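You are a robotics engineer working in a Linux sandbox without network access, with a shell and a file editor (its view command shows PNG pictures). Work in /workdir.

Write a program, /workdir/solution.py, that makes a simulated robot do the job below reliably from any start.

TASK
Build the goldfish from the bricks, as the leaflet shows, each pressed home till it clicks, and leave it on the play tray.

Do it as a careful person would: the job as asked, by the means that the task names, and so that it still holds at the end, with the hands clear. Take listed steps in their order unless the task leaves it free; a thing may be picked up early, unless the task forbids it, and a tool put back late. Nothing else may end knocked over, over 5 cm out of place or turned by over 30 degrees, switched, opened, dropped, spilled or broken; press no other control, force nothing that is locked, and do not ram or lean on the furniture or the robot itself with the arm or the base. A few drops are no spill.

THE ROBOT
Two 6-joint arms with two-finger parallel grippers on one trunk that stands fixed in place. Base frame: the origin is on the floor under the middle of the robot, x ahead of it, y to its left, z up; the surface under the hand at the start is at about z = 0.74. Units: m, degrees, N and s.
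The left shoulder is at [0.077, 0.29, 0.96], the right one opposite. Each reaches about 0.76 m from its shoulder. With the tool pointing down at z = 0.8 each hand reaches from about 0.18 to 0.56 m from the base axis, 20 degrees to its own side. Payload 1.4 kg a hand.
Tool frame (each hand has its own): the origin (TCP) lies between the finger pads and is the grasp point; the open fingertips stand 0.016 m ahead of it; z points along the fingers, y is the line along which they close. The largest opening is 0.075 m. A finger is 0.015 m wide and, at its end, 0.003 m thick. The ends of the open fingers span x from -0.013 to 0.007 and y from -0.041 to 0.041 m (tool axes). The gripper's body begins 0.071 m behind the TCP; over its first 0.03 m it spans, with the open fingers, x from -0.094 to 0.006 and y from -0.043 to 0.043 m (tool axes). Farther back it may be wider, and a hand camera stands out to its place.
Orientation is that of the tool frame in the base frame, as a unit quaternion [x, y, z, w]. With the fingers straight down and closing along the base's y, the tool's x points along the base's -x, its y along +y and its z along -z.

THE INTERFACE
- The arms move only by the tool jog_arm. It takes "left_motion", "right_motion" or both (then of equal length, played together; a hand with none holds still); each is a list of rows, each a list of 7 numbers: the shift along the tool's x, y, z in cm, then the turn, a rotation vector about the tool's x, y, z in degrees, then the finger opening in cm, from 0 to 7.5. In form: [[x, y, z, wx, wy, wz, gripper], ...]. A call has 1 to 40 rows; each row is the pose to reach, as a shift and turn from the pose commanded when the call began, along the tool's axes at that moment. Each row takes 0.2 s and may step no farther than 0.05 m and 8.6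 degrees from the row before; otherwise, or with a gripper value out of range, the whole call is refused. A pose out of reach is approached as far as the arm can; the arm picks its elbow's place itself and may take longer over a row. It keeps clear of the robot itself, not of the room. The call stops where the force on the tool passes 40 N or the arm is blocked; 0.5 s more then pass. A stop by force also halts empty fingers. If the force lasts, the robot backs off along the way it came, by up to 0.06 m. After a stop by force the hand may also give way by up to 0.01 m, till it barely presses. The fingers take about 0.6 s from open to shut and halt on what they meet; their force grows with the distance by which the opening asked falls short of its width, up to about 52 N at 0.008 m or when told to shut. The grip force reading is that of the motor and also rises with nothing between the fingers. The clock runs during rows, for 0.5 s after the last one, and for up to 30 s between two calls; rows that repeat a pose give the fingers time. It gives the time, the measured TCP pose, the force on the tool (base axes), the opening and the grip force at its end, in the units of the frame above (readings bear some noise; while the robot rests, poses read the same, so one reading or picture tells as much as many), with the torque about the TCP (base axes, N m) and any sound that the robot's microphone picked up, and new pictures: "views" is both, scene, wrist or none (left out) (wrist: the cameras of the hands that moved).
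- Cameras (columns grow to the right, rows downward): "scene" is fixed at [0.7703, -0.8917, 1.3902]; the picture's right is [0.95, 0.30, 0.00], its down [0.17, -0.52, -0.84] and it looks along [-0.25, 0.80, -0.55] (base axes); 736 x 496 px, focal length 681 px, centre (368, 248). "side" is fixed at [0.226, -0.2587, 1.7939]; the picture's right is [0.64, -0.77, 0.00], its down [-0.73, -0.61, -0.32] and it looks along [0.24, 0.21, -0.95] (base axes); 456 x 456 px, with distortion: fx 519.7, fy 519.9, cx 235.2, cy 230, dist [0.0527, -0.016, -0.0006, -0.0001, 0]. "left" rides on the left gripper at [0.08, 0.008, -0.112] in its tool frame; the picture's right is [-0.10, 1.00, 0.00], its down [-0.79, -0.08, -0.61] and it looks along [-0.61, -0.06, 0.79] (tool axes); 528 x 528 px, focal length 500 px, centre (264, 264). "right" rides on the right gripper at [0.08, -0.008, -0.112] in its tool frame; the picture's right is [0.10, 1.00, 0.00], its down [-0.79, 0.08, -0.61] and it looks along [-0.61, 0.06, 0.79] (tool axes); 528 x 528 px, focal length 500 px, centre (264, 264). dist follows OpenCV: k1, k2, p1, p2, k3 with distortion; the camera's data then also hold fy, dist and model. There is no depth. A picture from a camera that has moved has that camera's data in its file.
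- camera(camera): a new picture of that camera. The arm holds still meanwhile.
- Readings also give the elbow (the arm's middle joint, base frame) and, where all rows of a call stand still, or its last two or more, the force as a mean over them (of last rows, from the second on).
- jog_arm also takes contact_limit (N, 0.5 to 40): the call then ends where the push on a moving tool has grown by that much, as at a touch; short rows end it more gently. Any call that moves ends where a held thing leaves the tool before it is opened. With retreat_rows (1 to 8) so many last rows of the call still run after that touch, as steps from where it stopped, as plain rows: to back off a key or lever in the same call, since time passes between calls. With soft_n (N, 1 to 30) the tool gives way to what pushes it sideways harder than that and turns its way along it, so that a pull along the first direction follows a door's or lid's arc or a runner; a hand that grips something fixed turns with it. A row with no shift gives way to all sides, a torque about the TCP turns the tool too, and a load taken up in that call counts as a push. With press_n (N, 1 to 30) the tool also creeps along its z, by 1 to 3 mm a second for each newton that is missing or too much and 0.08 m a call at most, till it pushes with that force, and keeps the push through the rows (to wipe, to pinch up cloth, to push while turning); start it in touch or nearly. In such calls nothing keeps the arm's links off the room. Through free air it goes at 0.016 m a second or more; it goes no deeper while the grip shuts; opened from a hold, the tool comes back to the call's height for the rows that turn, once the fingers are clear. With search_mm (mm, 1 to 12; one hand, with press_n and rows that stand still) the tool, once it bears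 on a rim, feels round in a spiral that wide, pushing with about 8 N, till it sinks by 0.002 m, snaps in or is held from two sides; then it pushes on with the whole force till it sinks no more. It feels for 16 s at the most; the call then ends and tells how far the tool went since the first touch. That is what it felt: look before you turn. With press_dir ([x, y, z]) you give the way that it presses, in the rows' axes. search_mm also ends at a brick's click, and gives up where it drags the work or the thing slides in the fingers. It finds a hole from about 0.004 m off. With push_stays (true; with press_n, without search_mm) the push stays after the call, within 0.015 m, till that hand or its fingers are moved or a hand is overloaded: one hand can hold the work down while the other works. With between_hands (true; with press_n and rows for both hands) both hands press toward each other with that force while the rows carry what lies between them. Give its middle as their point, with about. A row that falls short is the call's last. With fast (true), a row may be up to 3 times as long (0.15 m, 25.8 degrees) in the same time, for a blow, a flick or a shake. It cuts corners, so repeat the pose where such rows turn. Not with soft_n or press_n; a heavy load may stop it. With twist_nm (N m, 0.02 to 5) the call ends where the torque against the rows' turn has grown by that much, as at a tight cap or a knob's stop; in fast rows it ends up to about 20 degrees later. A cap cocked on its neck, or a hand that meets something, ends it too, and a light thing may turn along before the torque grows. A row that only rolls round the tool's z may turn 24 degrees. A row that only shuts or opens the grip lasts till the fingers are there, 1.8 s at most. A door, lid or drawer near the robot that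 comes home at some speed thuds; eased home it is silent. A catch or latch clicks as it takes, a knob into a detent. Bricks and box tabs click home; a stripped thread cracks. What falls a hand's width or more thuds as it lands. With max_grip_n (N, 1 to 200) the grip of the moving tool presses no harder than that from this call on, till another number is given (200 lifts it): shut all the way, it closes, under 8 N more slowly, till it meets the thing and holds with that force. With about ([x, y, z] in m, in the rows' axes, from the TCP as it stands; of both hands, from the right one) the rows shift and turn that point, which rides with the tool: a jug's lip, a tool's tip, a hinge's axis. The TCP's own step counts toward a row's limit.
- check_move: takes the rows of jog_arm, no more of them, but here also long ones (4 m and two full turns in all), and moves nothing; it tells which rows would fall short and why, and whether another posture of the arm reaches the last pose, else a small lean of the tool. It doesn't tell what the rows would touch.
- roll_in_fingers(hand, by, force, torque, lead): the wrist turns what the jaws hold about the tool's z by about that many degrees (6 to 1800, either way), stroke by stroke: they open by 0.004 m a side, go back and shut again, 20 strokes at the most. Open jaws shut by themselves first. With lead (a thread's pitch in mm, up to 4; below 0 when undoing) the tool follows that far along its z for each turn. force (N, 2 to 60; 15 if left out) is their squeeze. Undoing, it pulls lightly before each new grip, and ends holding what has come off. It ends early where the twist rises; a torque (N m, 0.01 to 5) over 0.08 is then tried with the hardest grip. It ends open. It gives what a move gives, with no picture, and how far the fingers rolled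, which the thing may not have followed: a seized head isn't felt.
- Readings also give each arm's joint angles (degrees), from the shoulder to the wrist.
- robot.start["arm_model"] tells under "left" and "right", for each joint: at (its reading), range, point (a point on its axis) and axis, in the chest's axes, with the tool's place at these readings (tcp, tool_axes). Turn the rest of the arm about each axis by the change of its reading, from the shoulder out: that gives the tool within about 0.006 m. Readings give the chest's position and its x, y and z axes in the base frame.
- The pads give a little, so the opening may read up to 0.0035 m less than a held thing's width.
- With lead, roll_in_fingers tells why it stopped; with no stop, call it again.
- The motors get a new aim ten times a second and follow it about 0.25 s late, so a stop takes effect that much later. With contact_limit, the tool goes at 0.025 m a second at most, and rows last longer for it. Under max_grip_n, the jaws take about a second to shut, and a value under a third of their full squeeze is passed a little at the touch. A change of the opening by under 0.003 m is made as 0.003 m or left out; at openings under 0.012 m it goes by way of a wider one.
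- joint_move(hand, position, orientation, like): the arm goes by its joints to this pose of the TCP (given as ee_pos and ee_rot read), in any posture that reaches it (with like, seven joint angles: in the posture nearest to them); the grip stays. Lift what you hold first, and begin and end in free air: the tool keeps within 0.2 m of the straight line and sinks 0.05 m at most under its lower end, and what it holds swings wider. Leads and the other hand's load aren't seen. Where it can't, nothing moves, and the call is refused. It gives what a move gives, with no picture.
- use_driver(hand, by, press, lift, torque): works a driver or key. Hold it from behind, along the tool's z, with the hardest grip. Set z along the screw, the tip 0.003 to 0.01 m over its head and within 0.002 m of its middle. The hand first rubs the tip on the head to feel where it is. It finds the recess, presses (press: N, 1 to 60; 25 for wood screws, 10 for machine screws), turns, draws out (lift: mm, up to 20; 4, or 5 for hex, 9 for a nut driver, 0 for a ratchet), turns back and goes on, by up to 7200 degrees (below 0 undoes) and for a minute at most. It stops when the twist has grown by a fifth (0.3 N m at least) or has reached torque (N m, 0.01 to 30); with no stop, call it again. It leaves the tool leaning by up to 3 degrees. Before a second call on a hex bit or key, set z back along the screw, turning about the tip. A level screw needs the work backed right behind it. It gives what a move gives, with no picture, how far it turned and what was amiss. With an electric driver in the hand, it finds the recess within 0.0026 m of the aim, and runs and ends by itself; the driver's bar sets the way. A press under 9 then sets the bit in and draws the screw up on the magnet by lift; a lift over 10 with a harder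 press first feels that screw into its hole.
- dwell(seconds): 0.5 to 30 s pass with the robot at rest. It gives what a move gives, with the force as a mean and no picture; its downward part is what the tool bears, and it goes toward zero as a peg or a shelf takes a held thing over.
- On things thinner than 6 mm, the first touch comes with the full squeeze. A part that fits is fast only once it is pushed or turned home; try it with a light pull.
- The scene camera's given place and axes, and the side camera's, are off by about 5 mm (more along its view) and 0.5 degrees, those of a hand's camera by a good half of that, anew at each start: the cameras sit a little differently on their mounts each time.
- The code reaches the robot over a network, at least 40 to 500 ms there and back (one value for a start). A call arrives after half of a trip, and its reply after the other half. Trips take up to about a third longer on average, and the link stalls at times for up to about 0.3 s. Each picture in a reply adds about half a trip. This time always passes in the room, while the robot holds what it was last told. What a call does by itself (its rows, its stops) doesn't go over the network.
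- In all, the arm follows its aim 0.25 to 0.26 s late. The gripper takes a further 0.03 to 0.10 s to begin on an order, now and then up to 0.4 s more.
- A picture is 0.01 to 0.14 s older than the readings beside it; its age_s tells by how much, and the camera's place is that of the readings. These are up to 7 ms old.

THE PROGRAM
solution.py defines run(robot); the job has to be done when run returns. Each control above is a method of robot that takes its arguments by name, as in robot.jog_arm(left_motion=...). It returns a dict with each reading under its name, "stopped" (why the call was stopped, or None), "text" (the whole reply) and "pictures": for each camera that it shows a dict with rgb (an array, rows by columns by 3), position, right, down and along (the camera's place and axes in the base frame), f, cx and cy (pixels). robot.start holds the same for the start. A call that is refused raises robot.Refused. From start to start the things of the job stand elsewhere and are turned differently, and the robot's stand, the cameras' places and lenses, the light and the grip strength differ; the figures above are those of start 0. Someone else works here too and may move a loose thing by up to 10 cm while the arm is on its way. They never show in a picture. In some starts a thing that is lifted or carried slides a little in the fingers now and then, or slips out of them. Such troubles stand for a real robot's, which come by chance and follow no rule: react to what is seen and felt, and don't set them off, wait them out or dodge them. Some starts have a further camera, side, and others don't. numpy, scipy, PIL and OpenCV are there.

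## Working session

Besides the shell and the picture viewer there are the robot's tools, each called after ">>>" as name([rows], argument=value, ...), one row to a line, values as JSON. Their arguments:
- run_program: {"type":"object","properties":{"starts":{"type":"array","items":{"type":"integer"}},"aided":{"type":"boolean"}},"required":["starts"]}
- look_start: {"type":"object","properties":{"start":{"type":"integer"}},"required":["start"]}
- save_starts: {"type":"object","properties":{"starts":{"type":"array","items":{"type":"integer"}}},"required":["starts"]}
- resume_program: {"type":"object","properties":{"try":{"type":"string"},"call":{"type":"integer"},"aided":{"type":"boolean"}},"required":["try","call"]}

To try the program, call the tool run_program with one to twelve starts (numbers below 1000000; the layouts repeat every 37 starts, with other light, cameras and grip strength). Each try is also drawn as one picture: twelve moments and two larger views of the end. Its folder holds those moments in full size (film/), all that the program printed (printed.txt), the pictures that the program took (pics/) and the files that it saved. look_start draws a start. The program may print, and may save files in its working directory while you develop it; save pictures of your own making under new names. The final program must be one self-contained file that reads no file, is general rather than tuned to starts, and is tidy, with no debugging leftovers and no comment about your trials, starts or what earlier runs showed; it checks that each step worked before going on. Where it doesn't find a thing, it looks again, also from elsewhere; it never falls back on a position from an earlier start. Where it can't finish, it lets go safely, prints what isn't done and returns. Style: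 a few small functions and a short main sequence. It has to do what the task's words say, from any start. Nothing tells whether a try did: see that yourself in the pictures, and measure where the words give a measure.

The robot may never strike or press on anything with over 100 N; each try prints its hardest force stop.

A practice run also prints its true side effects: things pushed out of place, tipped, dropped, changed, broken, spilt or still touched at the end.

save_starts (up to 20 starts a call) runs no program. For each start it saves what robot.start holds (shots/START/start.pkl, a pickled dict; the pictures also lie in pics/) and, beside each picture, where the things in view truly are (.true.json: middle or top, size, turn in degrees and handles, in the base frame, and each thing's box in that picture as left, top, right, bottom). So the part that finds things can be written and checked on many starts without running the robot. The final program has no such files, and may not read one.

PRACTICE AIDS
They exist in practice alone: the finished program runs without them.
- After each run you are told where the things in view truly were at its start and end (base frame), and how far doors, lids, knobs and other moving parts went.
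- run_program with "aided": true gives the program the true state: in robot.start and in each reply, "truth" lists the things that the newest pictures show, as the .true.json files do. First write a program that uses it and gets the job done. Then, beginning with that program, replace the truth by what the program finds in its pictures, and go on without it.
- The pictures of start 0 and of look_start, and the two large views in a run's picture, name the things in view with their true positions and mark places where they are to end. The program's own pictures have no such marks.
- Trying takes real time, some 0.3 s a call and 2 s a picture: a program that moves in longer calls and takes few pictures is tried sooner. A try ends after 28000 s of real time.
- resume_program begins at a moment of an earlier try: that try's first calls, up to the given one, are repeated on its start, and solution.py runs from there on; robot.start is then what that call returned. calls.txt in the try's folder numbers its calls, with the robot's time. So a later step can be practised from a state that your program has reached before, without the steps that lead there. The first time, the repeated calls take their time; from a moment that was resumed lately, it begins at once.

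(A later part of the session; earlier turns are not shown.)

```bash
cd /workdir && cat src/a_geom.py src/c_arm.py
```

```text
"""Builds the brick goldfish on the blue base plate with two soft arms and their hand cameras."""
from contextlib import suppress
from functools import cache
from itertools import permutations, product

import cv2
import numpy as np
from numpy.linalg import inv, norm
from scipy.spatial.transform import Rotation

# ---------------------------------------------------------------- frames

UP = np.array([0.0, 0.0, 1.0])


def frame(rot=np.eye(3), pos=(0, 0, 0)):
    pose = np.eye(4)
    pose[:3, :3], pose[:3, 3] = rot, pos
    return pose


def turn(axes, degrees):
    return Rotation.from_euler(axes, degrees, degrees=True).as_matrix()


def flat(x, y, z, yaw=0.0):
    return frame(turn('z', yaw), (x, y, z))


def twist(step):
    return frame(Rotation.from_rotvec(step[3:]).as_matrix(), step[:3])


def untwist(pose):
    return np.r_[pose[:3, 3], Rotation.from_matrix(pose[:3, :3]).as_rotvec()]


def apply(pose, points):
    return points @ pose[:3, :3].T + pose[:3, 3]


def raised(pose, height):
    return flat(0, 0, height) @ pose


def yaw_of(pose):
    return np.degrees(np.arctan2(pose[1, 0], pose[0, 0]))


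def lean_of(pose):
    return np.degrees(np.arccos(np.clip(pose[2, 2], -1, 1)))


def unit(vector):
    return vector / norm(vector)


def wrap(angle, period=360.0):
    return (angle + period / 2) % period - period / 2


def segment(a, b, step=0.002):
    """Points on a straight edge, each with the edge's direction."""
    a, b = np.array(a, float), np.array(b, float)
    count = max(int(norm(b - a) / step), 1)
    along = (np.arange(count)[:, None] + 0.5) / count
    return np.hstack([a + along * (b - a), np.tile((b - a) / norm(b - a), (count, 1))])


def circle(x, y, z, radius, count):
    a = (np.arange(count) + 0.5) * 2 * np.pi / count
    return np.stack([x + radius * np.cos(a), y + radius * np.sin(a), z + 0 * a,
                     -np.sin(a), np.cos(a), 0 * a], 1)


# ---------------------------------------------------------------- bricks

PITCH, PLATE, SEAM, FACETED = 0.016, 0.0064, 0.00025, 0.983
STUD_HEIGHT, STUD_RADIUS, STUD_BORE = 0.004, 0.00468, 0.00288
TRAY_TOP, TRAY_HALF = 0.744, np.array([0.317, 0.137])


class Shape:
    """A kind of brick. Origin: the middle of its underside; a slope runs down toward +x."""

    def __init__(self, colour, length, width, plates, form='box'):
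        self.colour, self.length, self.width, self.form = colour, length, width, form
        self.name = f"{colour} {width}x{length} " + {'box': '', 'round': 'round ', 'slope': 'sloped '}[form] \
            + ('plate' if plates == 1 else 'brick')
        a, b, h = length * PITCH / 2 - SEAM, width * PITCH / 2 - SEAM, plates * PLATE
        a, b = (FACETED * a, FACETED * b) if form == 'round' else (a, b)
        self.height, self.extent = h, np.array([a, b, (h + STUD_HEIGHT) / 2])
        self.middle = self.extent * UP
        self.period = 360 if form == 'slope' else 180 if length > width else 90 if length > 1 else 30
        self.studs = np.array([((i - (length - 1) / 2) * PITCH, (j - (width - 1) / 2) * PITCH)
                               for i in range(1 if form == 'slope' else length) for j in range(width)])
        self.cylinders = np.array([(x, y, STUD_RADIUS, h, h + STUD_HEIGHT) for x, y in self.studs]
                                  + [(0, 0, a, 0, h)] * (form == 'round'))
        edges, planes = [], []
        if form == 'round':
            edges += [circle(0, 0, z, a, 24 * length) for z in (0, h)]
            self.corners = np.vstack(edges)[::3, :3]
        else:
            front = [(a, PLATE), (PITCH - SEAM - a, h)] if form == 'slope' else [(a, h)]
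            profile = [(-a, 0), (a, 0), *front, (-a, h)]
            planes += [(0, 1, 0, b), (0, -1, 0, b)]
            for (x0, z0), (x1, z1) in zip(profile, profile[1:] + profile[:1]):
                edges += [segment((x0, y, z0), (x1, y, z1)) for y in (-b, b)]
                edges.append(segment((x0, -b, z0), (x0, b, z0)))
                normal = np.array([z1 - z0, 0, x0 - x1]) / np.hypot(z1 - z0, x0 - x1)
                planes.append((*normal, normal @ (x0, 0, z0)))
            self.corners = np.array([(x, y, z) for x, z in profile for y in (-b, b)])
        for x, y in self.studs:
            edges += [circle(x, y, h + STUD_HEIGHT, STUD_RADIUS, 16), circle(x, y, h, STUD_RADIUS, 16),
                      circle(x, y, h + STUD_HEIGHT, STUD_BORE, 16)]
        self.edges, self.planes = np.vstack(edges), np.array(planes)

    def outline(self, eye):
        """The fixed edges, and the flanks of the round parts as they show from `eye`."""
        x, y, radius, low, high = self.cylinders.T
        bearing = np.arctan2(eye[1] - y, eye[0] - x)
        spread = np.arccos(np.minimum(radius / np.hypot(eye[0] - x, eye[1] - y), 1))
        edges = [self.edges]
        for a in (bearing - spread, bearing + spread):
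            for share in (np.arange(8) + 0.5) / 8:
                keep = (high - low > 0.005) | (int(share * 8) % 4 == 2)
                edges.append(np.stack([x + radius * np.cos(a), y + radius * np.sin(a),
                                       low + share * (high - low), 0 * a, 0 * a, 1 + 0 * a], 1)[keep])
        return np.vstack(edges)

    def hides(self, points, eye, grow):
        """Which of the points this brick, grown by `grow`, covers as seen from `eye`."""
        ray, (x, y, radius, low, high) = eye - points + 1e-9, self.cylinders.T
        dx, dy = points[:, :1] - x, points[:, 1:2] - y
        a, b = ray[:, :1] ** 2 + ray[:, 1:2] ** 2, dx * ray[:, :1] + dy * ray[:, 1:2]
        root = np.sqrt(np.maximum(b * b - a * (dx * dx + dy * dy - (radius + grow) ** 2), 0))
        below, above = (low - grow - points[:, 2:]) / ray[:, 2:], (high + grow - points[:, 2:]) / ray[:, 2:]
        enter = np.maximum((-b - root) / a, np.minimum(below, above)).clip(0)
        leave = np.minimum((-b + root) / a, np.maximum(below, above)).clip(None, 1)
        hidden = (enter < leave).any(1)
        if len(self.planes):
            rate = ray @ self.planes[:, :3].T
            cross = (self.planes[:, 3] + grow - points @ self.planes[:, :3].T) / rate
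            hidden |= np.where(rate < 0, cross, 0).max(1).clip(0) < np.where(rate > 0, cross, 1).min(1).clip(None, 1)
        return hidden

    def touches(self, points, grow):
        """Whether any of the points lies in this brick, grown by `grow`."""
        points = points[(np.abs(points - self.middle) < self.extent + grow).all(1)]
        if not len(points):
            return False
        x, y, radius, low, high = self.cylinders.T
        inside = (np.hypot(points[:, :1] - x, points[:, 1:2] - y) < radius + grow) \
            & (points[:, 2:] > low - grow) & (points[:, 2:] < high + grow)
        return inside.any() or (len(self.planes) > 0
                                and (points @ self.planes[:, :3].T < self.planes[:, 3] + grow).all(1).any())


def squared(pose):
    """The pose without its lean, if that is slight."""
    return flat(*pose[:3, 3], yaw_of(pose)) if lean_of(pose) < 5 else pose


def on_table(pose):
    return flat(*pose[:2, 3], TRAY_TOP, yaw_of(pose))


def spins(shape, pose):
    """All poses in which the brick looks the same."""
    return np.array([pose @ flat(0, 0, 0, yaw) for yaw in range(0, 360, shape.period)])


BASE = Shape('blue', 10, 6, 1)
ORANGE_SLOPE = Shape('orange', 2, 2, 3, 'slope')
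EYE = Shape('black', 1, 1, 3, 'round')


def seat(column, level, yaw=0.0, row=3.0):
    """A place on the base plate: the brick's middle in studs from the corner, its underside in plates."""
    return flat((column - 5) * PITCH, (row - 3) * PITCH, (level + 1) * PLATE, yaw)


LEAFLET = [
    (Shape('green', 2, 2, 3, 'round'), seat(2, 0)),
    (Shape('light blue', 3, 2, 3), seat(5.5, 0)),
    (Shape('green', 2, 2, 1, 'round'), seat(2, 3)),
    (Shape('white', 4, 2, 1), seat(5, 3)),
    (Shape('orange', 4, 2, 3), seat(3, 4)),
    (Shape('orange', 3, 2, 3), seat(6.5, 4)),
    (Shape('yellow', 4, 2, 1), seat(5, 7, 90)),
    (Shape('orange', 4, 2, 1), seat(2, 7)),
    (Shape('orange', 3, 2, 1), seat(7.5, 7)),
    (ORANGE_SLOPE, seat(3, 8, 180)),
    (Shape('orange', 2, 2, 3), seat(5, 8)),
    (Shape('red', 2, 2, 3, 'slope'), seat(1, 8)),
    (Shape('white', 2, 1, 3), seat(6.5, 8, 90)),
    (EYE, seat(7.5, 8, row=2.5)),
    (EYE, seat(7.5, 8, row=3.5)),
    (Shape('red', 3, 2, 3, 'slope'), seat(4.5, 11, 180)),
    (ORANGE_SLOPE, seat(7, 11)),
]




# ---------------------------------------------------------------- the arms

HANDS = ('left', 'right')
ROOT = {'left': np.array([0.06, 0.3, 0.96]), 'right': np.array([0.06, -0.3, 0.96])}
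UPPER_ARM, FOREARM, WRIST, HAND = 0.264, 0.2522, 0.0741, 0.1662
FINGER_SET, SHOULDER_SET, ELBOW_SET, FINGERTIP = 0.044, 0.02, np.radians(13.76), 0.016
# Joints, in degrees: bearing, shoulder, elbow, wrist pitch, wrist side, roll.
LOWEST, HIGHEST = np.array([-140, -60, 20, -87, -87, -117]), np.array([140, 117, 170, 87, 87, 117])
RESERVE = np.array([10, 10, 17, 6, 15, 12])
STIFFNESS = np.array([80, 75, 75, 10, 10, 10])
LAG = np.array([0.28, 0.65, 0.5, 0.45, 0.6, 0.35])
RUN_UP = np.array([0, 2.2, 0, 2.0, 2.4, 2.0])
WIDEST = 0.075


class Trouble(Exception):
    """A step didn't work out."""


class Stopped(Trouble):
    """The robot ended a move by itself."""


def forward(hand, joints):
    bearing, shoulder, elbow, pitch, side, roll = np.radians(joints)
    out = np.array([np.cos(bearing), np.sin(bearing), 0])

    def link(angle):
        return np.sin(angle) * out + np.cos(angle) * UP

    total = shoulder + elbow + pitch
    z = np.cos(side) * link(total) + np.sin(side) * np.array([-out[1], out[0], 0])
    x = np.cos(roll) * link(total + np.pi / 2) + np.sin(roll) * np.cross(z, link(total + np.pi / 2))
    wrist = ROOT[hand] + SHOULDER_SET * out + UPPER_ARM * link(shoulder) \
        + FOREARM * link(shoulder + elbow - ELBOW_SET) + WRIST * link(total)
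    return frame(np.stack([x, np.cross(z, x), z], 1), wrist + HAND * z + FINGER_SET * x)


def inverse(hand, poses):
    """Joints for one or many tool poses; beyond reach, those of the stretched arm."""
    x, z = poses[..., :3, 0], poses[..., :3, 2]
    wrist = poses[..., :3, 3] - FINGER_SET * x - HAND * z - ROOT[hand]
    bearing = np.arctan2(wrist[..., 1], wrist[..., 0])
    c, s = np.cos(bearing), np.sin(bearing)
    (x_out, x_side, x_up), (z_out, z_side, z_up), (out, _, up) = (
        (v[..., 0] * c + v[..., 1] * s, v[..., 1] * c - v[..., 0] * s, v[..., 2]) for v in (x, z, wrist))
    total, side = np.arctan2(z_out, z_up) % (2 * np.pi), np.arcsin(np.clip(z_side, -1, 1))
    out, up = out - SHOULDER_SET - WRIST * np.sin(total), up - WRIST * np.cos(total)
    length = np.clip(np.hypot(out, up), 0.05, UPPER_ARM + FOREARM - 0.0012)
    elbow = np.arccos((length ** 2 - UPPER_ARM ** 2 - FOREARM ** 2) / (2 * UPPER_ARM * FOREARM)) + ELBOW_SET
    shoulder = np.arctan2(out, up) - np.arccos((UPPER_ARM ** 2 + length ** 2 - FOREARM ** 2) / (2 * UPPER_ARM * length))
    roll = np.arctan2(x_side / np.cos(side), x_out * np.cos(total) - x_up * np.sin(total))
    return np.degrees(np.stack([bearing, shoulder, elbow, total - shoulder - elbow, side, roll], -1))


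def leeway(hand, poses):
    """How far the joints keep from their limits, as a share of what they should keep in reserve."""
    joints = inverse(hand, poses)
    return (np.minimum(joints - LOWEST, HIGHEST - joints) / RESERVE).min(-1)


def jacobian(hand, joints, point):
    """How a point that rides with the tool shifts, and how the tool turns, for each radian of each joint."""
    here, columns = inv(forward(hand, joints)), []
    for step in np.eye(6) * 0.01:
        change = forward(hand, joints + step) @ here
        columns.append(np.r_[apply(change, point) - point, untwist(change)[3:]] / np.radians(0.01))
    return np.array(columns).T


def pointing(yaw, tilt):
    """Fingers down, the camera looking toward `yaw`, then tilted so that they point that way too."""
    return turn('ZY', [yaw, -tilt]) @ np.diag([-1.0, 1.0, -1.0])


def between(hand, start, end, stride):
    """Even steps in the joints, none of which shifts the tool by much more than `stride`."""
    step = untwist(inv(forward(hand, start)) @ forward(hand, end))
    count = int(max(norm(step[:3]), norm(step[3:]) / 3, np.abs(end - start).max() / 200) / stride) + 1
    return [start + (end - start) * k / count for k in range(1, count + 1)]


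class Arm:
    """One arm. Its poses are the readings, put right by what its camera has shown against the base plate."""

    def __init__(self, robot, hand):
        self.robot, self.hand, self.reply = robot, hand, robot.start
        self.error, self.offset, self.mount = np.eye(3), np.zeros(3), np.eye(4)
        self.command, self.adrift, self.lags = self.joints(), False, np.array([LAG, LAG])
        self.opening, self.load, self.clicks = WIDEST, None, 0

    def value(self, name):
        return self.reply[f'{self.hand}_{name}']

    def width(self):
        return self.value('grip_width')

    def reading(self):
        return frame(Rotation.from_quat(self.value('ee_rot')).as_matrix(), self.value('ee_pos'))

    def joints(self):
        return inverse(self.hand, self.reading())

    def swing(self, poses):
        x, y = poses[..., :2, 3].reshape(-1, 2).mean(0) - ROOT[self.hand][:2]
        return np.array([(x, -y, 0), (y, x, 0), (0, 0, np.hypot(x, y))]) / np.hypot(x, y)

    def tool(self, joints=None):
        pose = frame(pos=self.offset) @ (self.reading() if joints is None else forward(self.hand, joints))
        return frame(self.swing(pose) @ self.error @ self.swing(pose).T @ pose[:3, :3], pose[:3, 3])

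    def as_read(self, poses):
        """What the readings would be with the tool at one or many poses."""
        read, swing = poses.copy(), self.swing(poses)
        read[..., :3, :3] = swing @ self.error.T @ swing.T @ poses[..., :3, :3]
        read[..., :3, 3] -= self.offset
        return read

    def joints_for(self, pose):
        return inverse(self.hand, self.as_read(pose)).clip(LOWEST, HIGHEST)

    def level(self, pose, yaw=None):
        """Learns from the base plate, which lies flat on the tray but was seen at `pose`; returns where it is then."""
        seen, swing = inv(self.tool()) @ pose, self.swing(self.tool())
        fix = turn('z', yaw_of(pose) if yaw is None else yaw) @ pose[:3, :3].T
        self.error = swing.T @ fix @ swing @ self.error
        self.offset[2] += TRAY_TOP - (self.tool() @ seen)[2, 3]
        return self.tool() @ seen

    def carried(self):
        return [(self.load.shape, self.tool() @ self.load.pose)] if self.load else []

    def view(self):
        picture = (self.reply.get('pictures') or {}).get(self.hand) \
            or self.robot.camera(camera=self.hand)['pictures'][self.hand]
        view = View(picture, self.tool() @ self.mount)
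        view.cover_hand(self.mount, self.width())
        return view

    def reset(self):
        """In free air: makes the commanded pose, from which all rows count, a known one."""
        self.command, self.adrift = self.joints().clip(LOWEST + 1, HIGHEST - 1), False
        pose = forward(self.hand, self.command)
        self.reply = self.robot.joint_move(hand=self.hand, position=pose[:3, 3].tolist(),
                                           orientation=Rotation.from_matrix(pose[:3, :3]).as_quat().tolist())

    def play(self, path, opening=None, look=False):
        """Commands the joint positions one after another, in as many rows and calls as they need."""
        self.opening = self.opening if opening is None else float(np.clip(opening, 0, WIDEST))
        path = np.clip([self.command, *path], LOWEST, HIGHEST)
        path = [joints for start, end in zip(path, path[1:]) for joints in between(self.hand, start, end, 0.04)]
        while path:
            batch, path, back = path[:40], path[40:], inv(forward(self.hand, self.command))
            steps = [untwist(back @ forward(self.hand, joints)) for joints in batch]
            rows = [np.r_[step[:3] * 100, np.degrees(step[3:]), self.opening * 100].tolist() for step in steps]
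            options = {'views': 'wrist'} if look and not path else {}
            self.reply = self.robot.jog_arm(**{f'{self.hand}_motion': rows}, **options)
            self.command = batch[-1]
            heard = ' '.join(line for line in self.reply['text'].splitlines() if line.startswith('heard'))
            self.clicks += heard.count('click') - heard.count('pop')
            if self.reply['stopped'] or 'out of reach' in self.reply['text']:
                self.command, self.adrift = self.joints(), True
                raise Stopped(f"the {self.hand} arm was stopped: {self.reply['stopped'] or 'out of reach'}")

    def glide(self, path, opening=None, look=False, stride=0.032):
        """Moves through the joint positions, leading each joint by as much as its friction holds it back."""
        at, lead, rows, commands = self.joints(), np.zeros(6), [], []
        for start, end in zip([at, *path], path):
            steps = [start, *between(self.hand, start, end, stride)]
            rows += [*steps[1:-1], 0.35 * steps[-2] + 0.65 * end, end]
        for joints in rows + rows[-1:]:
            moving = np.abs(joints - at) > 0.15
            lead, at = np.where(moving, LAG * np.sign(joints - at), lead), np.where(moving, joints, at)
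            commands.append(joints + lead)
        self.play(commands, opening, look)

    def move(self, *poses, opening=None, look=False):
        self.glide([self.joints_for(pose) for pose in poses], opening, look, stride=0.014)

    def grip(self, opening):
        """Works the fingers once the arm bears on nothing; returns how wide they stand then."""
        if np.abs(self.command - self.joints()).max() > 2:
            self.relax()
        with suppress(Stopped):
            self.play([self.joints()] * 4, opening)
        return self.width()

    def axes(self):
        """As rows: outward in the plane of the arm, across that plane, and up."""
        return turn('z', self.joints()[0]).T

    def rates(self, point):
        """How a point shifts (m) and the tool turns (degrees) in these axes, for each degree of each joint."""
        shift, spin = np.split(jacobian(self.hand, self.joints(), point - self.offset), 2)
        return np.vstack([np.radians(self.axes() @ shift), self.axes() @ spin])

    def nudge(self, turns, sides):
        """Turns joints by less than they stick: each backs off to the given side and comes in with a run-up."""
        sides, goal, which = sides * (turns != 0), self.joints() + turns, (np.int8(sides > 0), range(6))
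        self.play([goal + sides * (share * RUN_UP - self.lags[which]) for share in (1, 0.7, 0.3, 0, 0)], look=True)
        short = np.clip(sides * (self.joints() - goal), -0.3, 0.3)
        self.lags[which] = np.clip(self.lags[which] + 0.3 * short, 0.4 * LAG, 1.6 * LAG)

    def bear(self, point, shift, force):
        """Shifts a point within the plane of the arm and then pushes there; both are given as (outward, up)."""
        rates, turns = self.rates(point), np.zeros(6)
        turns[1:4] = np.linalg.solve(rates[[0, 2, 4], 1:4], [*shift, 0])
        there = self.joints() + turns
        push = np.degrees(np.degrees(force @ rates[[0, 2]]) / STIFFNESS)
        if shift[1]:
            there += LAG * np.clip(turns / 0.3, -1, 1)
            path = [*np.linspace(self.command, there, 4)[1:], there + push / 2]
        else:
            path = np.linspace(self.command, there + push, 5)[1:-1]
        self.play([*path, there + push, there + push], look=True)

    def press(self, pose, point, force):
        """Holds the tool to a pose while it pushes straight down at a point."""
        goal = self.joints_for(pose) - np.degrees(np.degrees(force * self.rates(point)[2]) / STIFFNESS)
        with suppress(Stopped):
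            self.play([*np.linspace(self.command, goal, 5)[1:], goal], look=True)

    def relax(self):
        with suppress(Stopped):
            self.play(np.linspace(self.command, self.joints(), 3)[1:])
```

```bash
cd /workdir && cat src/b_vision.py src/b2_find.py
```

```text
# ---------------------------------------------------------------- fitting outlines to pictures

# A finger's rim in tool axes, y counted outward from its inner face: up the flared side, over the tip, down its back.
FINGER = np.array([(-28.5, 0.5, -10), (-6.6, 0.1, 15.9), (4.8, 0.1, 16), (5.5, 2.6, 16),
                   (5.7, 7.45, -11.4), (6.2, 14.7, -30)]) / 1000
FINGER_ROOT = np.array([(6.5, 30, -56), (-67, 30, -56), (-67, 0, -56), (6.5, 0, -56)]) / 1000
GRIPPER_ROW = 400
LOOSE, HELD = [0.01] * 3 + [0.1] * 3, [0.003] * 3 + [0.04] * 3
ACROSS_SIGHT = [0.003, 0.003, 0.00002, 0.0005, 0.0005, 0.04]


def merit_of(hit):
    return hit[1]


def finger(points, opening, side):
    return (points + (0, opening / 2, 0)) * (1, side, 1)


def camera_pose(picture):
    axes = np.stack([picture['right'], picture['down'], picture['along']], 1)
    return frame(Rotation.from_matrix(axes).as_matrix(), picture['position'])


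def sample(image, pixels):
    pixels = pixels.astype(np.float32)
    return cv2.remap(image, pixels[..., 0], pixels[..., 1], cv2.INTER_LINEAR)


class View:
    """A picture with its camera's pose, its colour gradients and the part of it that isn't covered."""

    def __init__(self, picture, pose=None):
        self.rgb, self.focal = np.ascontiguousarray(picture['rgb']), picture['f']
        self.centre = np.array([picture['cx'], picture['cy']]) - 0.5
        self.pose = camera_pose(picture) if pose is None else pose
        light = cv2.GaussianBlur(np.log(self.rgb.astype(np.float32) + 20), (0, 0), 0.9)
        self.gx, self.gy = cv2.Sobel(light, -1, 1, 0, scale=1 / 8), cv2.Sobel(light, -1, 0, 1, scale=1 / 8)
        self.free = np.zeros(self.rgb.shape[:2], np.uint8)
        self.free[4:-4, 4:-4] = 1
        self.slants = None

    def pixels(self, points):
        """Where points given in the camera's axes show."""
        return points[..., :2] / np.maximum(points[..., 2:], 0.01) * self.focal + self.centre

    def show(self, points):
        return self.pixels(apply(inv(self.pose), points))

    def ray(self, pixel):
        return self.pose[:3, :3] @ np.r_[(pixel - self.centre) / self.focal, 1]

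    def grounded(self, pose):
        """The pose moved along the line of sight till it lies flat on the tray."""
        ray = (pose - self.pose)[:3, 3]
        return on_table(frame(pos=ray * (TRAY_TOP - pose[2, 3]) / ray[2]) @ pose)

    def cover_hand(self, mount, opening):
        self.free[GRIPPER_ROW:] = 0
        for side in (1, -1):
            for piece in (FINGER[:5], np.r_[FINGER[[0, 4, 5]], FINGER_ROOT]):
                corners = self.pixels(apply(inv(mount), finger(piece, opening, side)))
                hull = cv2.convexHull(np.round(corners).astype(np.int32))
                cv2.fillConvexPoly(self.free, hull, 0)
                cv2.polylines(self.free, [hull], True, 0, 7)

    def edge_maps(self):
        """For eight directions, how clearly an edge facing that way runs through each pixel."""
        if self.slants is None:
            maps = []
            for angle in np.arange(8, dtype=np.float32) * np.float32(np.pi / 8):
                c, s = np.cos(angle), np.sin(angle)
                clear = (norm(self.gx * c + self.gy * s, axis=2) - norm(self.gx * s - self.gy * c, axis=2)).clip(0)
                maps.append(np.where(self.free, cv2.GaussianBlur(clear / (clear + 0.03), (0, 0), 1.2), 0.1))
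            self.slants = np.array(maps, np.float32)
        return self.slants


def visible_edges(view, parts, pose, others=()):
    """Edge points of the parts, in the axes of `pose`, that neither they nor the others hide."""
    eye, edges = apply(inv(pose), view.pose[:3, 3]), []
    for shape, place in parts:
        own = shape.outline(apply(inv(place), eye))
        edges.append(np.hstack([apply(place, own[:, :3]), own[:, 3:] @ place[:3, :3].T]))
    edges = np.vstack(edges)
    edges = edges[sample(view.free, view.show(apply(pose, edges[:, :3]))[None])[0] > 0]
    screens = [(shape, inv(place), -0.0002) for shape, place in parts]
    for shape, into, grow in screens + [(shape, inv(place) @ pose, 0.001) for shape, place in others]:
        edges = edges[~shape.hides(apply(into, edges[:, :3]), apply(into, eye), grow)]
    return edges


def project(view, edges, pose):
    into = inv(view.pose) @ pose
    points = apply(into, edges[:, :3])
    pixels = view.pixels(points)
    along = view.pixels(points + 1e-4 * edges[:, 3:] @ into[:3, :3].T) - pixels
    return points, pixels, along[:, ::-1] * (1, -1) / (norm(along, axis=1)[:, None] + 1e-12)


def nearest_edges(view, pixels, normals, spread):
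    """How far along each normal the picture has a like edge, and how well that one agrees."""
    offsets = np.arange(-np.ceil(2.5 * spread) - 1, np.ceil(2.5 * spread) + 1.01, 0.5)
    spots = pixels[:, None] + offsets[:, None] * normals[:, None]
    gx, gy = sample(view.gx, spots), sample(view.gy, spots)
    nx, ny = normals.astype(np.float32).T[:, :, None, None]
    across, along = norm(gx * nx + gy * ny, axis=2), norm(gx * ny - gy * nx, axis=2)
    clear = (across - along).clip(0)[:, 1:-1]
    peak = (across[:, 1:-1] >= across[:, :-2]) & (across[:, 1:-1] > across[:, 2:])
    merit = peak * clear / (clear + 0.05) * np.exp(-0.5 * (offsets[1:-1] / spread) ** 2)
    rows, best = np.arange(len(pixels)), merit.argmax(1)
    a, b, c = (across[rows, best + k] for k in range(3))
    return offsets[best + 1] + 0.25 * np.clip((a - c) / (a - 2 * b + c - 1e-9), -1, 1), merit[rows, best]


def snap(view, edges_at, pose, doubt, prior=None, spreads=(3, 3, 2, 2, 1.5, 1.5, 1, 1, 1, 1)):
    """Pulls a pose onto the picture's edges. `doubt`: how far it may be from the prior (m, rad; own axes)."""
    prior, stiffness = pose if prior is None else prior, np.diag(np.asarray(doubt, float) ** -2)
    for count, spread in enumerate(spreads):
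        if count % 4 == 0:
            edges = edges_at(pose)
        if len(edges) < 20:
            return pose, 0.0
        points, pixels, normals = project(view, edges, pose)
        shift, weight = nearest_edges(view, pixels, normals, spread)
        pull = np.c_[normals, -(normals * points[:, :2]).sum(1) / points[:, 2]] * view.focal / points[:, 2:]
        pull = pull @ view.pose[:3, :3].T @ pose[:3, :3]
        rates = np.c_[pull, np.cross(edges[:, :3], pull)]
        pose = pose @ twist(np.linalg.solve((rates.T * weight) @ rates + stiffness,
                                            (rates.T * weight) @ shift - stiffness @ untwist(inv(prior) @ pose)))
    return pose, float(weight.mean())


def slide(view, edges, pose, reach):
    """The pose shifted across the picture by up to `reach` pixels to where its edges agree best."""
    if len(edges) < 20:
        return pose, 0.0
    points, pixels, normals = project(view, edges[::len(edges) // 700 + 1], pose)
    maps = np.pad(view.edge_maps(), ((0, 0), (reach, reach), (reach, reach)), constant_values=0.1)
    slants = np.round(np.arctan2(normals[:, 1], normals[:, 0]) / np.pi * 8).astype(int) % 8
    size, total = 2 * reach + 1, 0
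    for (x, y), slant in zip(np.round(pixels).astype(int).clip(0, np.array(view.free.shape[::-1]) - 1), slants):
        total = total + maps[slant, y:y + size, x:x + size]
    y, x = np.unravel_index(total.argmax(), total.shape)
    shift = view.pose[:3, :2] @ (x - reach, y - reach) * points[:, 2].mean() / view.focal
    return frame(pos=shift) @ pose, float(total[y, x]) / len(pixels)


def fit(view, parts, pose, doubt, others=(), reach=0, yaws=(0,), depths=(1,)):
    """The pose of a group of bricks near the given one, and how well the picture agrees (0 to 1)."""
    def edges_at(place):
        return visible_edges(view, parts, place, others)

    start = pose
    if reach:
        eye = view.pose[:3, 3]
        guesses = [frame(pos=(pose[:3, 3] - eye) * (depth - 1)) @ pose @ flat(0, 0, 0, yaw)
                   for yaw in yaws for depth in depths]
        start = max((slide(view, edges_at(guess), guess, reach) for guess in guesses), key=merit_of)[0]
    return snap(view, edges_at, start, doubt, prior=pose)


def alone(shape):
    return [(shape, np.eye(4))]


def calibrate(view, tool, opening):
    """The camera's true place on the hand, from where the fingers show in its picture."""
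    rims = [finger(FINGER, opening, side) for side in (1, -1)]
    edges = np.vstack([segment(a, b, 0.001) for rim in rims for a, b in zip(rim, rim[1:])])
    guesses = [frame(pos=view.pose[:3, 2] * depth) @ tool for depth in np.arange(-3, 4) * 0.003]
    start = max((slide(view, edges, guess, 30) for guess in guesses), key=merit_of)[0]
    seen, merit = snap(view, lambda _: edges, start, [0.003] * 3 + [0.004] * 3, prior=tool)
    return inv(seen) @ view.pose, merit


# ---------------------------------------------------------------- finding things

# Range of hue and least saturation, with the tray taken as neutral grey.
HUES = {'red': (-15, 12, 0.4), 'orange': (12, 32, 0.48), 'yellow': (32, 55, 0.58), 'green': (95, 165, 0.25),
        'light blue': (175, 212, 0.2), 'blue': (212, 245, 0.3)}
PATCHY = ('white', 'black')  # Shade or glare makes parts of these look like the tray.
TRAY_CORNERS = np.array([(1, 1, 0), (-1, 1, 0), (-1, -1, 0), (1, -1, 0)]) * (*TRAY_HALF, 0)
HOPS = [flat(i * PITCH, j * PITCH, 0) for i, j in product((0, -1, 1), repeat=2)]


class Brick:
    """A loose brick, with how surely it was recognised."""

    def __init__(self, shape, pose, score=1.0):
        self.shape, self.pose, self.score = shape, pose, score

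    def astray(self):
        return lean_of(self.pose) > 10 or self.pose[2, 3] > TRAY_TOP + 0.006


def from_above(view):
    """The picture as a camera straight over the table would show things that lie on it."""
    size, height, focal = np.array([400, 240]), 10.0, 2500.0
    pose = frame(np.array([[0, 1, 0], [1, 0, 0], [0, 0, -1]]), (0.5, 0, TRAY_TOP + height))
    corners = apply(flat(0.5, 0, TRAY_TOP), TRAY_CORNERS)
    wanted = apply(inv(pose), corners)[:, :2] / height * focal + size / 2 - 0.5
    warp = cv2.getPerspectiveTransform(np.float32(view.show(corners)), np.float32(wanted))
    rgb = cv2.warpPerspective(cv2.GaussianBlur(view.rgb, (0, 0), 0.7), warp, size, borderMode=cv2.BORDER_REPLICATE)
    above = View({'rgb': rgb, 'f': focal, 'cx': size[0] / 2, 'cy': size[1] / 2}, pose)
    above.free = cv2.warpPerspective(view.free, warp, size)
    return above


def find_tray(view):
    """The tray's pose, its y axis pointing away from the robot, and how clearly its rim shows."""
    above = from_above(view)
    rim = np.vstack([segment(a, b, 0.008) for a, b in zip(TRAY_CORNERS, np.roll(TRAY_CORNERS, 1, 0))])
    hits = (slide(above, rim, flat(0.5, 0, TRAY_TOP, yaw), 80) for yaw in np.arange(-150, -30, 1.0))
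    return max(hits, key=merit_of)


def silhouette(view, points, grow=0):
    mask, hull = np.zeros_like(view.free), cv2.convexHull(np.round(view.show(points)).astype(np.int32))
    cv2.fillConvexPoly(mask, hull, 1)
    return cv2.polylines(mask, [hull], True, 1, 2 * grow + 1)


def colour_masks(view, tray):
    """For each brick colour, the pixels that have it."""
    rgb = cv2.GaussianBlur(view.rgb, (0, 0), 1)
    grid = np.mgrid[-0.9:0.9:60j, -0.85:0.85:25j, 0:1].reshape(3, -1).T * (*TRAY_HALF, 0)
    spots = view.show(apply(tray, grid))[None]
    shades = sample(rgb, spots)[sample(view.free, spots) > 0] + 1.0
    shades = shades[shades.max(1) < 1.6 * shades.min(1)]
    grey = np.median(shades, 0) if len(shades) > 10 else np.array([155, 143, 131])
    hue, saturation, value = cv2.split(cv2.cvtColor((rgb / grey).astype(np.float32), cv2.COLOR_RGB2HSV))
    hue = (hue + 60) % 360 - 60
    masks = {name: (low < hue) & (hue <= high) & (saturation > least) for name, (low, high, least) in HUES.items()}
    neutral = ((saturation < 0.2) & (view.free > 0)).astype(np.float32)
    window = (int(30 / max(view.pose[2, 3] - TRAY_TOP, 0.1)),) * 2
    around = cv2.blur(value * neutral, window) / (cv2.blur(neutral, window) + 1e-6)
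    masks['white'] = (saturation < 0.17) & (value > 1.17 * around)
    masks['black'] = (saturation < 0.4) & (value < 0.58 * around)
    masks = {name: cv2.morphologyEx(np.uint8(mask) & view.free, cv2.MORPH_OPEN, np.ones((3, 3)))
             for name, mask in masks.items()}
    return {name: cv2.morphologyEx(mask, cv2.MORPH_CLOSE, np.ones((7, 7) if name in PATCHY else (3, 3)))
            for name, mask in masks.items()}


def overlays(view, blob, shape, rotations, floor=TRAY_TOP, veiled=0):
    """For each rotation, the brick's pose on the floor that covers the blob best, and the share of it explained."""
    left, top, width, height = cv2.boundingRect(blob)
    eye, pad = view.pose[:3, 3], max(width, height, 100) // 2
    field = np.where(blob, 1, (veiled - 1.0) * (0.1 if shape.colour in PATCHY else 1)) * view.free
    field = np.pad(np.float32(field), pad)[top:top + height + 2 * pad, left:left + width + 2 * pad]

    def under(pixel, rotation):
        ray, level = view.ray(pixel), floor + np.abs(rotation[2]) @ shape.extent
        return frame(rotation, eye + ray * (level - eye[2]) / min(ray[2], -0.05) - rotation @ shape.middle)

    middle = np.array([left + width / 2, top + height / 2])
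    for rotation in rotations:
        corners = view.show(apply(under(middle, rotation), shape.corners))
        size = np.ceil(np.ptp(corners, axis=0)[::-1]).astype(int) + 1
        if (size <= field.shape).all():
            stamp = np.zeros(size, np.float32)
            cv2.fillConvexPoly(stamp, cv2.convexHull(np.round(corners - corners.min(0)).astype(np.int32)), 1)
            _, best, _, spot = cv2.minMaxLoc(cv2.matchTemplate(field, stamp, cv2.TM_CCORR))
            yield best / blob.sum(), under(middle + spot + (left - pad, top - pad) - corners.min(0), rotation)


def explain(view, guesses, thorough=False):
    """The likeliest brick, or None, given guesses of how much of a blob a shape explains at a pose."""
    guesses = sorted((guess for guess in guesses if guess[0] > 0.15), key=lambda guess: -guess[0])
    guesses = [(*slide(view, visible_edges(view, alone(shape), pose), pose, 16 if shape.colour in PATCHY else 6),
                share, shape) for share, pose, shape in guesses[:600 if thorough else 48] if share > guesses[0][0] - 0.3]
    bricks = []
    for pose, _, share, shape in sorted(guesses, key=lambda guess: -guess[1] * (guess[2] + 0.5))[:20 if thorough else 6]:
        pose, merit = fit(view, alone(shape), pose, LOOSE if thorough else [0.004] * 3 + [0.015, 0.015, 0.1])
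        bricks.append(Brick(shape, pose, merit * (share + 0.5)))
    return max(bricks, key=lambda brick: brick.score, default=None)


def upright(shape):
    return [turn('z', yaw) for yaw in ([0] if shape is EYE else np.arange(0, shape.period, 3 if shape is BASE else 7.5))]


@cache
def tumbled(shape):
    """Rotations, about 15 degrees apart, for all the ways in which a brick may have come to lie."""
    found = []
    for lean in range(0, 181, 15):
        count = 1 if shape is EYE else max(round(shape.period / 90 * np.ceil(5.9 * np.sin(np.radians(lean % 180)))), 1)
        found += [(yaw, lean, spin * shape.period / count) for yaw in range(0, 360, 12) for spin in range(count)]
    return turn('ZYZ', found)


def blobs_of(view, mask):
    """The patches of a mask that show whole."""
    for contour in cv2.findContours(mask, cv2.RETR_EXTERNAL, cv2.CHAIN_APPROX_SIMPLE)[0]:
        blob = cv2.drawContours(np.zeros_like(mask), [contour], 0, 1, -1)
        if blob.sum() > 60 and (cv2.dilate(blob, np.ones((9, 9))) > view.free).sum() <= 25:
            yield blob


def detect(view, mask, shapes):
    """The bricks of these shapes that a colour's mask shows upright on the table."""
    bricks, blobs = [], list(blobs_of(view, mask))
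    while blobs and shapes:
        blob = blobs.pop()
        brick = explain(view, [(*guess, shape) for shape in shapes for guess in overlays(view, blob, shape, upright(shape))])
        if brick and brick.score > 0.52:
            bricks.append(brick)
            rest = np.uint8(blob > silhouette(view, apply(brick.pose, brick.shape.corners), 4))
            if 0.25 < rest.sum() / blob.sum() < 0.85:
                blobs += blobs_of(view, rest)
    return bricks


def detect_stray(view, mask, shape, things):
    """What a colour's mask shows of a brick that lies any way round, on the table or on the known things."""
    veiled, eye = np.zeros_like(mask), view.pose[:3, 3]
    for other, pose in things:
        outline = silhouette(view, apply(pose, other.edges[:, :3]), 3) * (other is not BASE)
        veiled, mask = veiled | outline, mask & (1 - outline * (other.colour == shape.colour))
    for blob in blobs_of(view, cv2.morphologyEx(mask, cv2.MORPH_OPEN, np.ones((5, 5)))):
        ray = view.ray(cv2.findNonZero(blob).mean((0, 1)))
        way = [eye + ray * (height - eye[2]) / min(ray[2], -0.05) for height in TRAY_TOP + np.arange(0.12, 0.02, -0.018)]
        floors = [point[2] - shape.extent[2] for point in way if not clear_of(things, point[None], 0.018)]
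        guesses = [(*guess, shape) for floor in [TRAY_TOP] + floors
                   for guess in overlays(view, blob, shape, tumbled(shape), floor, veiled)]
        brick = explain(view, guesses, thorough=True)
        if brick and brick.score > 0.56:
            yield brick


def likeness(view, masks, parts, pose, others=(), fuss=1):
    """The share of the picture that has the colour which the parts give it, less `fuss` times the share that hasn't."""
    votes, neutral = np.zeros(view.free.shape, np.int8), 1 - np.max([masks[colour] for colour in HUES], axis=0)
    masks = {**masks, **dict.fromkeys(PATCHY, neutral), 'light blue': masks['light blue'] | masks['blue']}
    for shape, place in parts:
        covered = silhouette(view, apply(pose @ place, shape.corners)) > 0
        np.copyto(votes, masks[shape.colour].view(np.int8) * (1 + fuss) - fuss, where=covered)
    for shape, place in others:
        votes[silhouette(view, apply(place, shape.edges[:, :3])) > 0] = 0
    return (votes * view.free).mean()


def fit_model(view, masks, parts, guess, others=(), trust=0.7):
    """Like `fit`, for the base plate with its bricks. Edges fit about as well a stud farther on, so colours decide."""
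    pose, merit = fit(view, parts, guess, LOOSE, others, 30, (-3, 0, 3))
    for _ in range(6):
        hop = max(HOPS, key=lambda hop: likeness(view, masks, parts, pose @ hop, others)
                  - trust * norm((pose @ hop - guess)[:2, 3]))
        if hop is HOPS[0]:
            break
        hit = fit(view, parts, pose @ hop, LOOSE, others, 6)
        if hit[1] < 0.97 * merit:
            break
        pose, merit = hit
    return pose, merit


def cast_about(view, parts, guess, others):
    """The pose of the model that fits best within about a stud and some degrees of the guess."""
    edges, thirds = visible_edges(view, parts, guess, others), np.array([-1, 0, 1]) * PITCH / 3
    starts = [slide(view, edges, guess @ flat(*change), 24)
              for change in product(thirds, thirds, (-0.004, 0, 0.004), (-2, 0, 2))]
    hits = [fit(view, parts, start, LOOSE, others, 6) for start, _ in sorted(starts, key=merit_of)[-5:]]
    return max(hits, key=merit_of)[0]


def blue_places(view, masks, tray):
    """The poses at which the base plate would best cover the blue that shows on the tray."""
    blue = masks['blue'] & silhouette(view, apply(tray, TRAY_CORNERS * (1.2, 1.4, 1)))
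    count, labels = cv2.connectedComponents(cv2.dilate(blue, np.ones((15, 15))))
    sizes = np.bincount(labels[blue > 0], minlength=count)
    if sizes.max() < 300:
        return []
    points = cv2.findNonZero(blue & (sizes[labels] > 0.2 * sizes.max()))
    blob = cv2.fillConvexPoly(np.zeros_like(blue), cv2.convexHull(points), 1)
    return [pose for _, pose in sorted(overlays(view, blob, BASE, upright(BASE)), key=lambda guess: -guess[0])[:2]]


def find_model(view, tray, parts, last, others=()):
    """Like `fit_model`, but the model may stand anywhere on the tray, facing roughly as it last did."""
    masks = colour_masks(view, tray)
    guesses = [max(spins(BASE, place), key=lambda pose: pose[:3, 0] @ last[:3, 0])
               for place in blue_places(view, masks, tray)]
    hits = [fit_model(view, masks, parts, guess, others, trust=0) for guess in guesses]
    near = fit_model(view, masks, parts, cast_about(view, parts, last, others), others, trust=0.2)
    return max([near, *hits],
               key=lambda hit: (hit[1] + 0.04 * (hit is near)) * likeness(view, masks, parts, hit[0], others))
```

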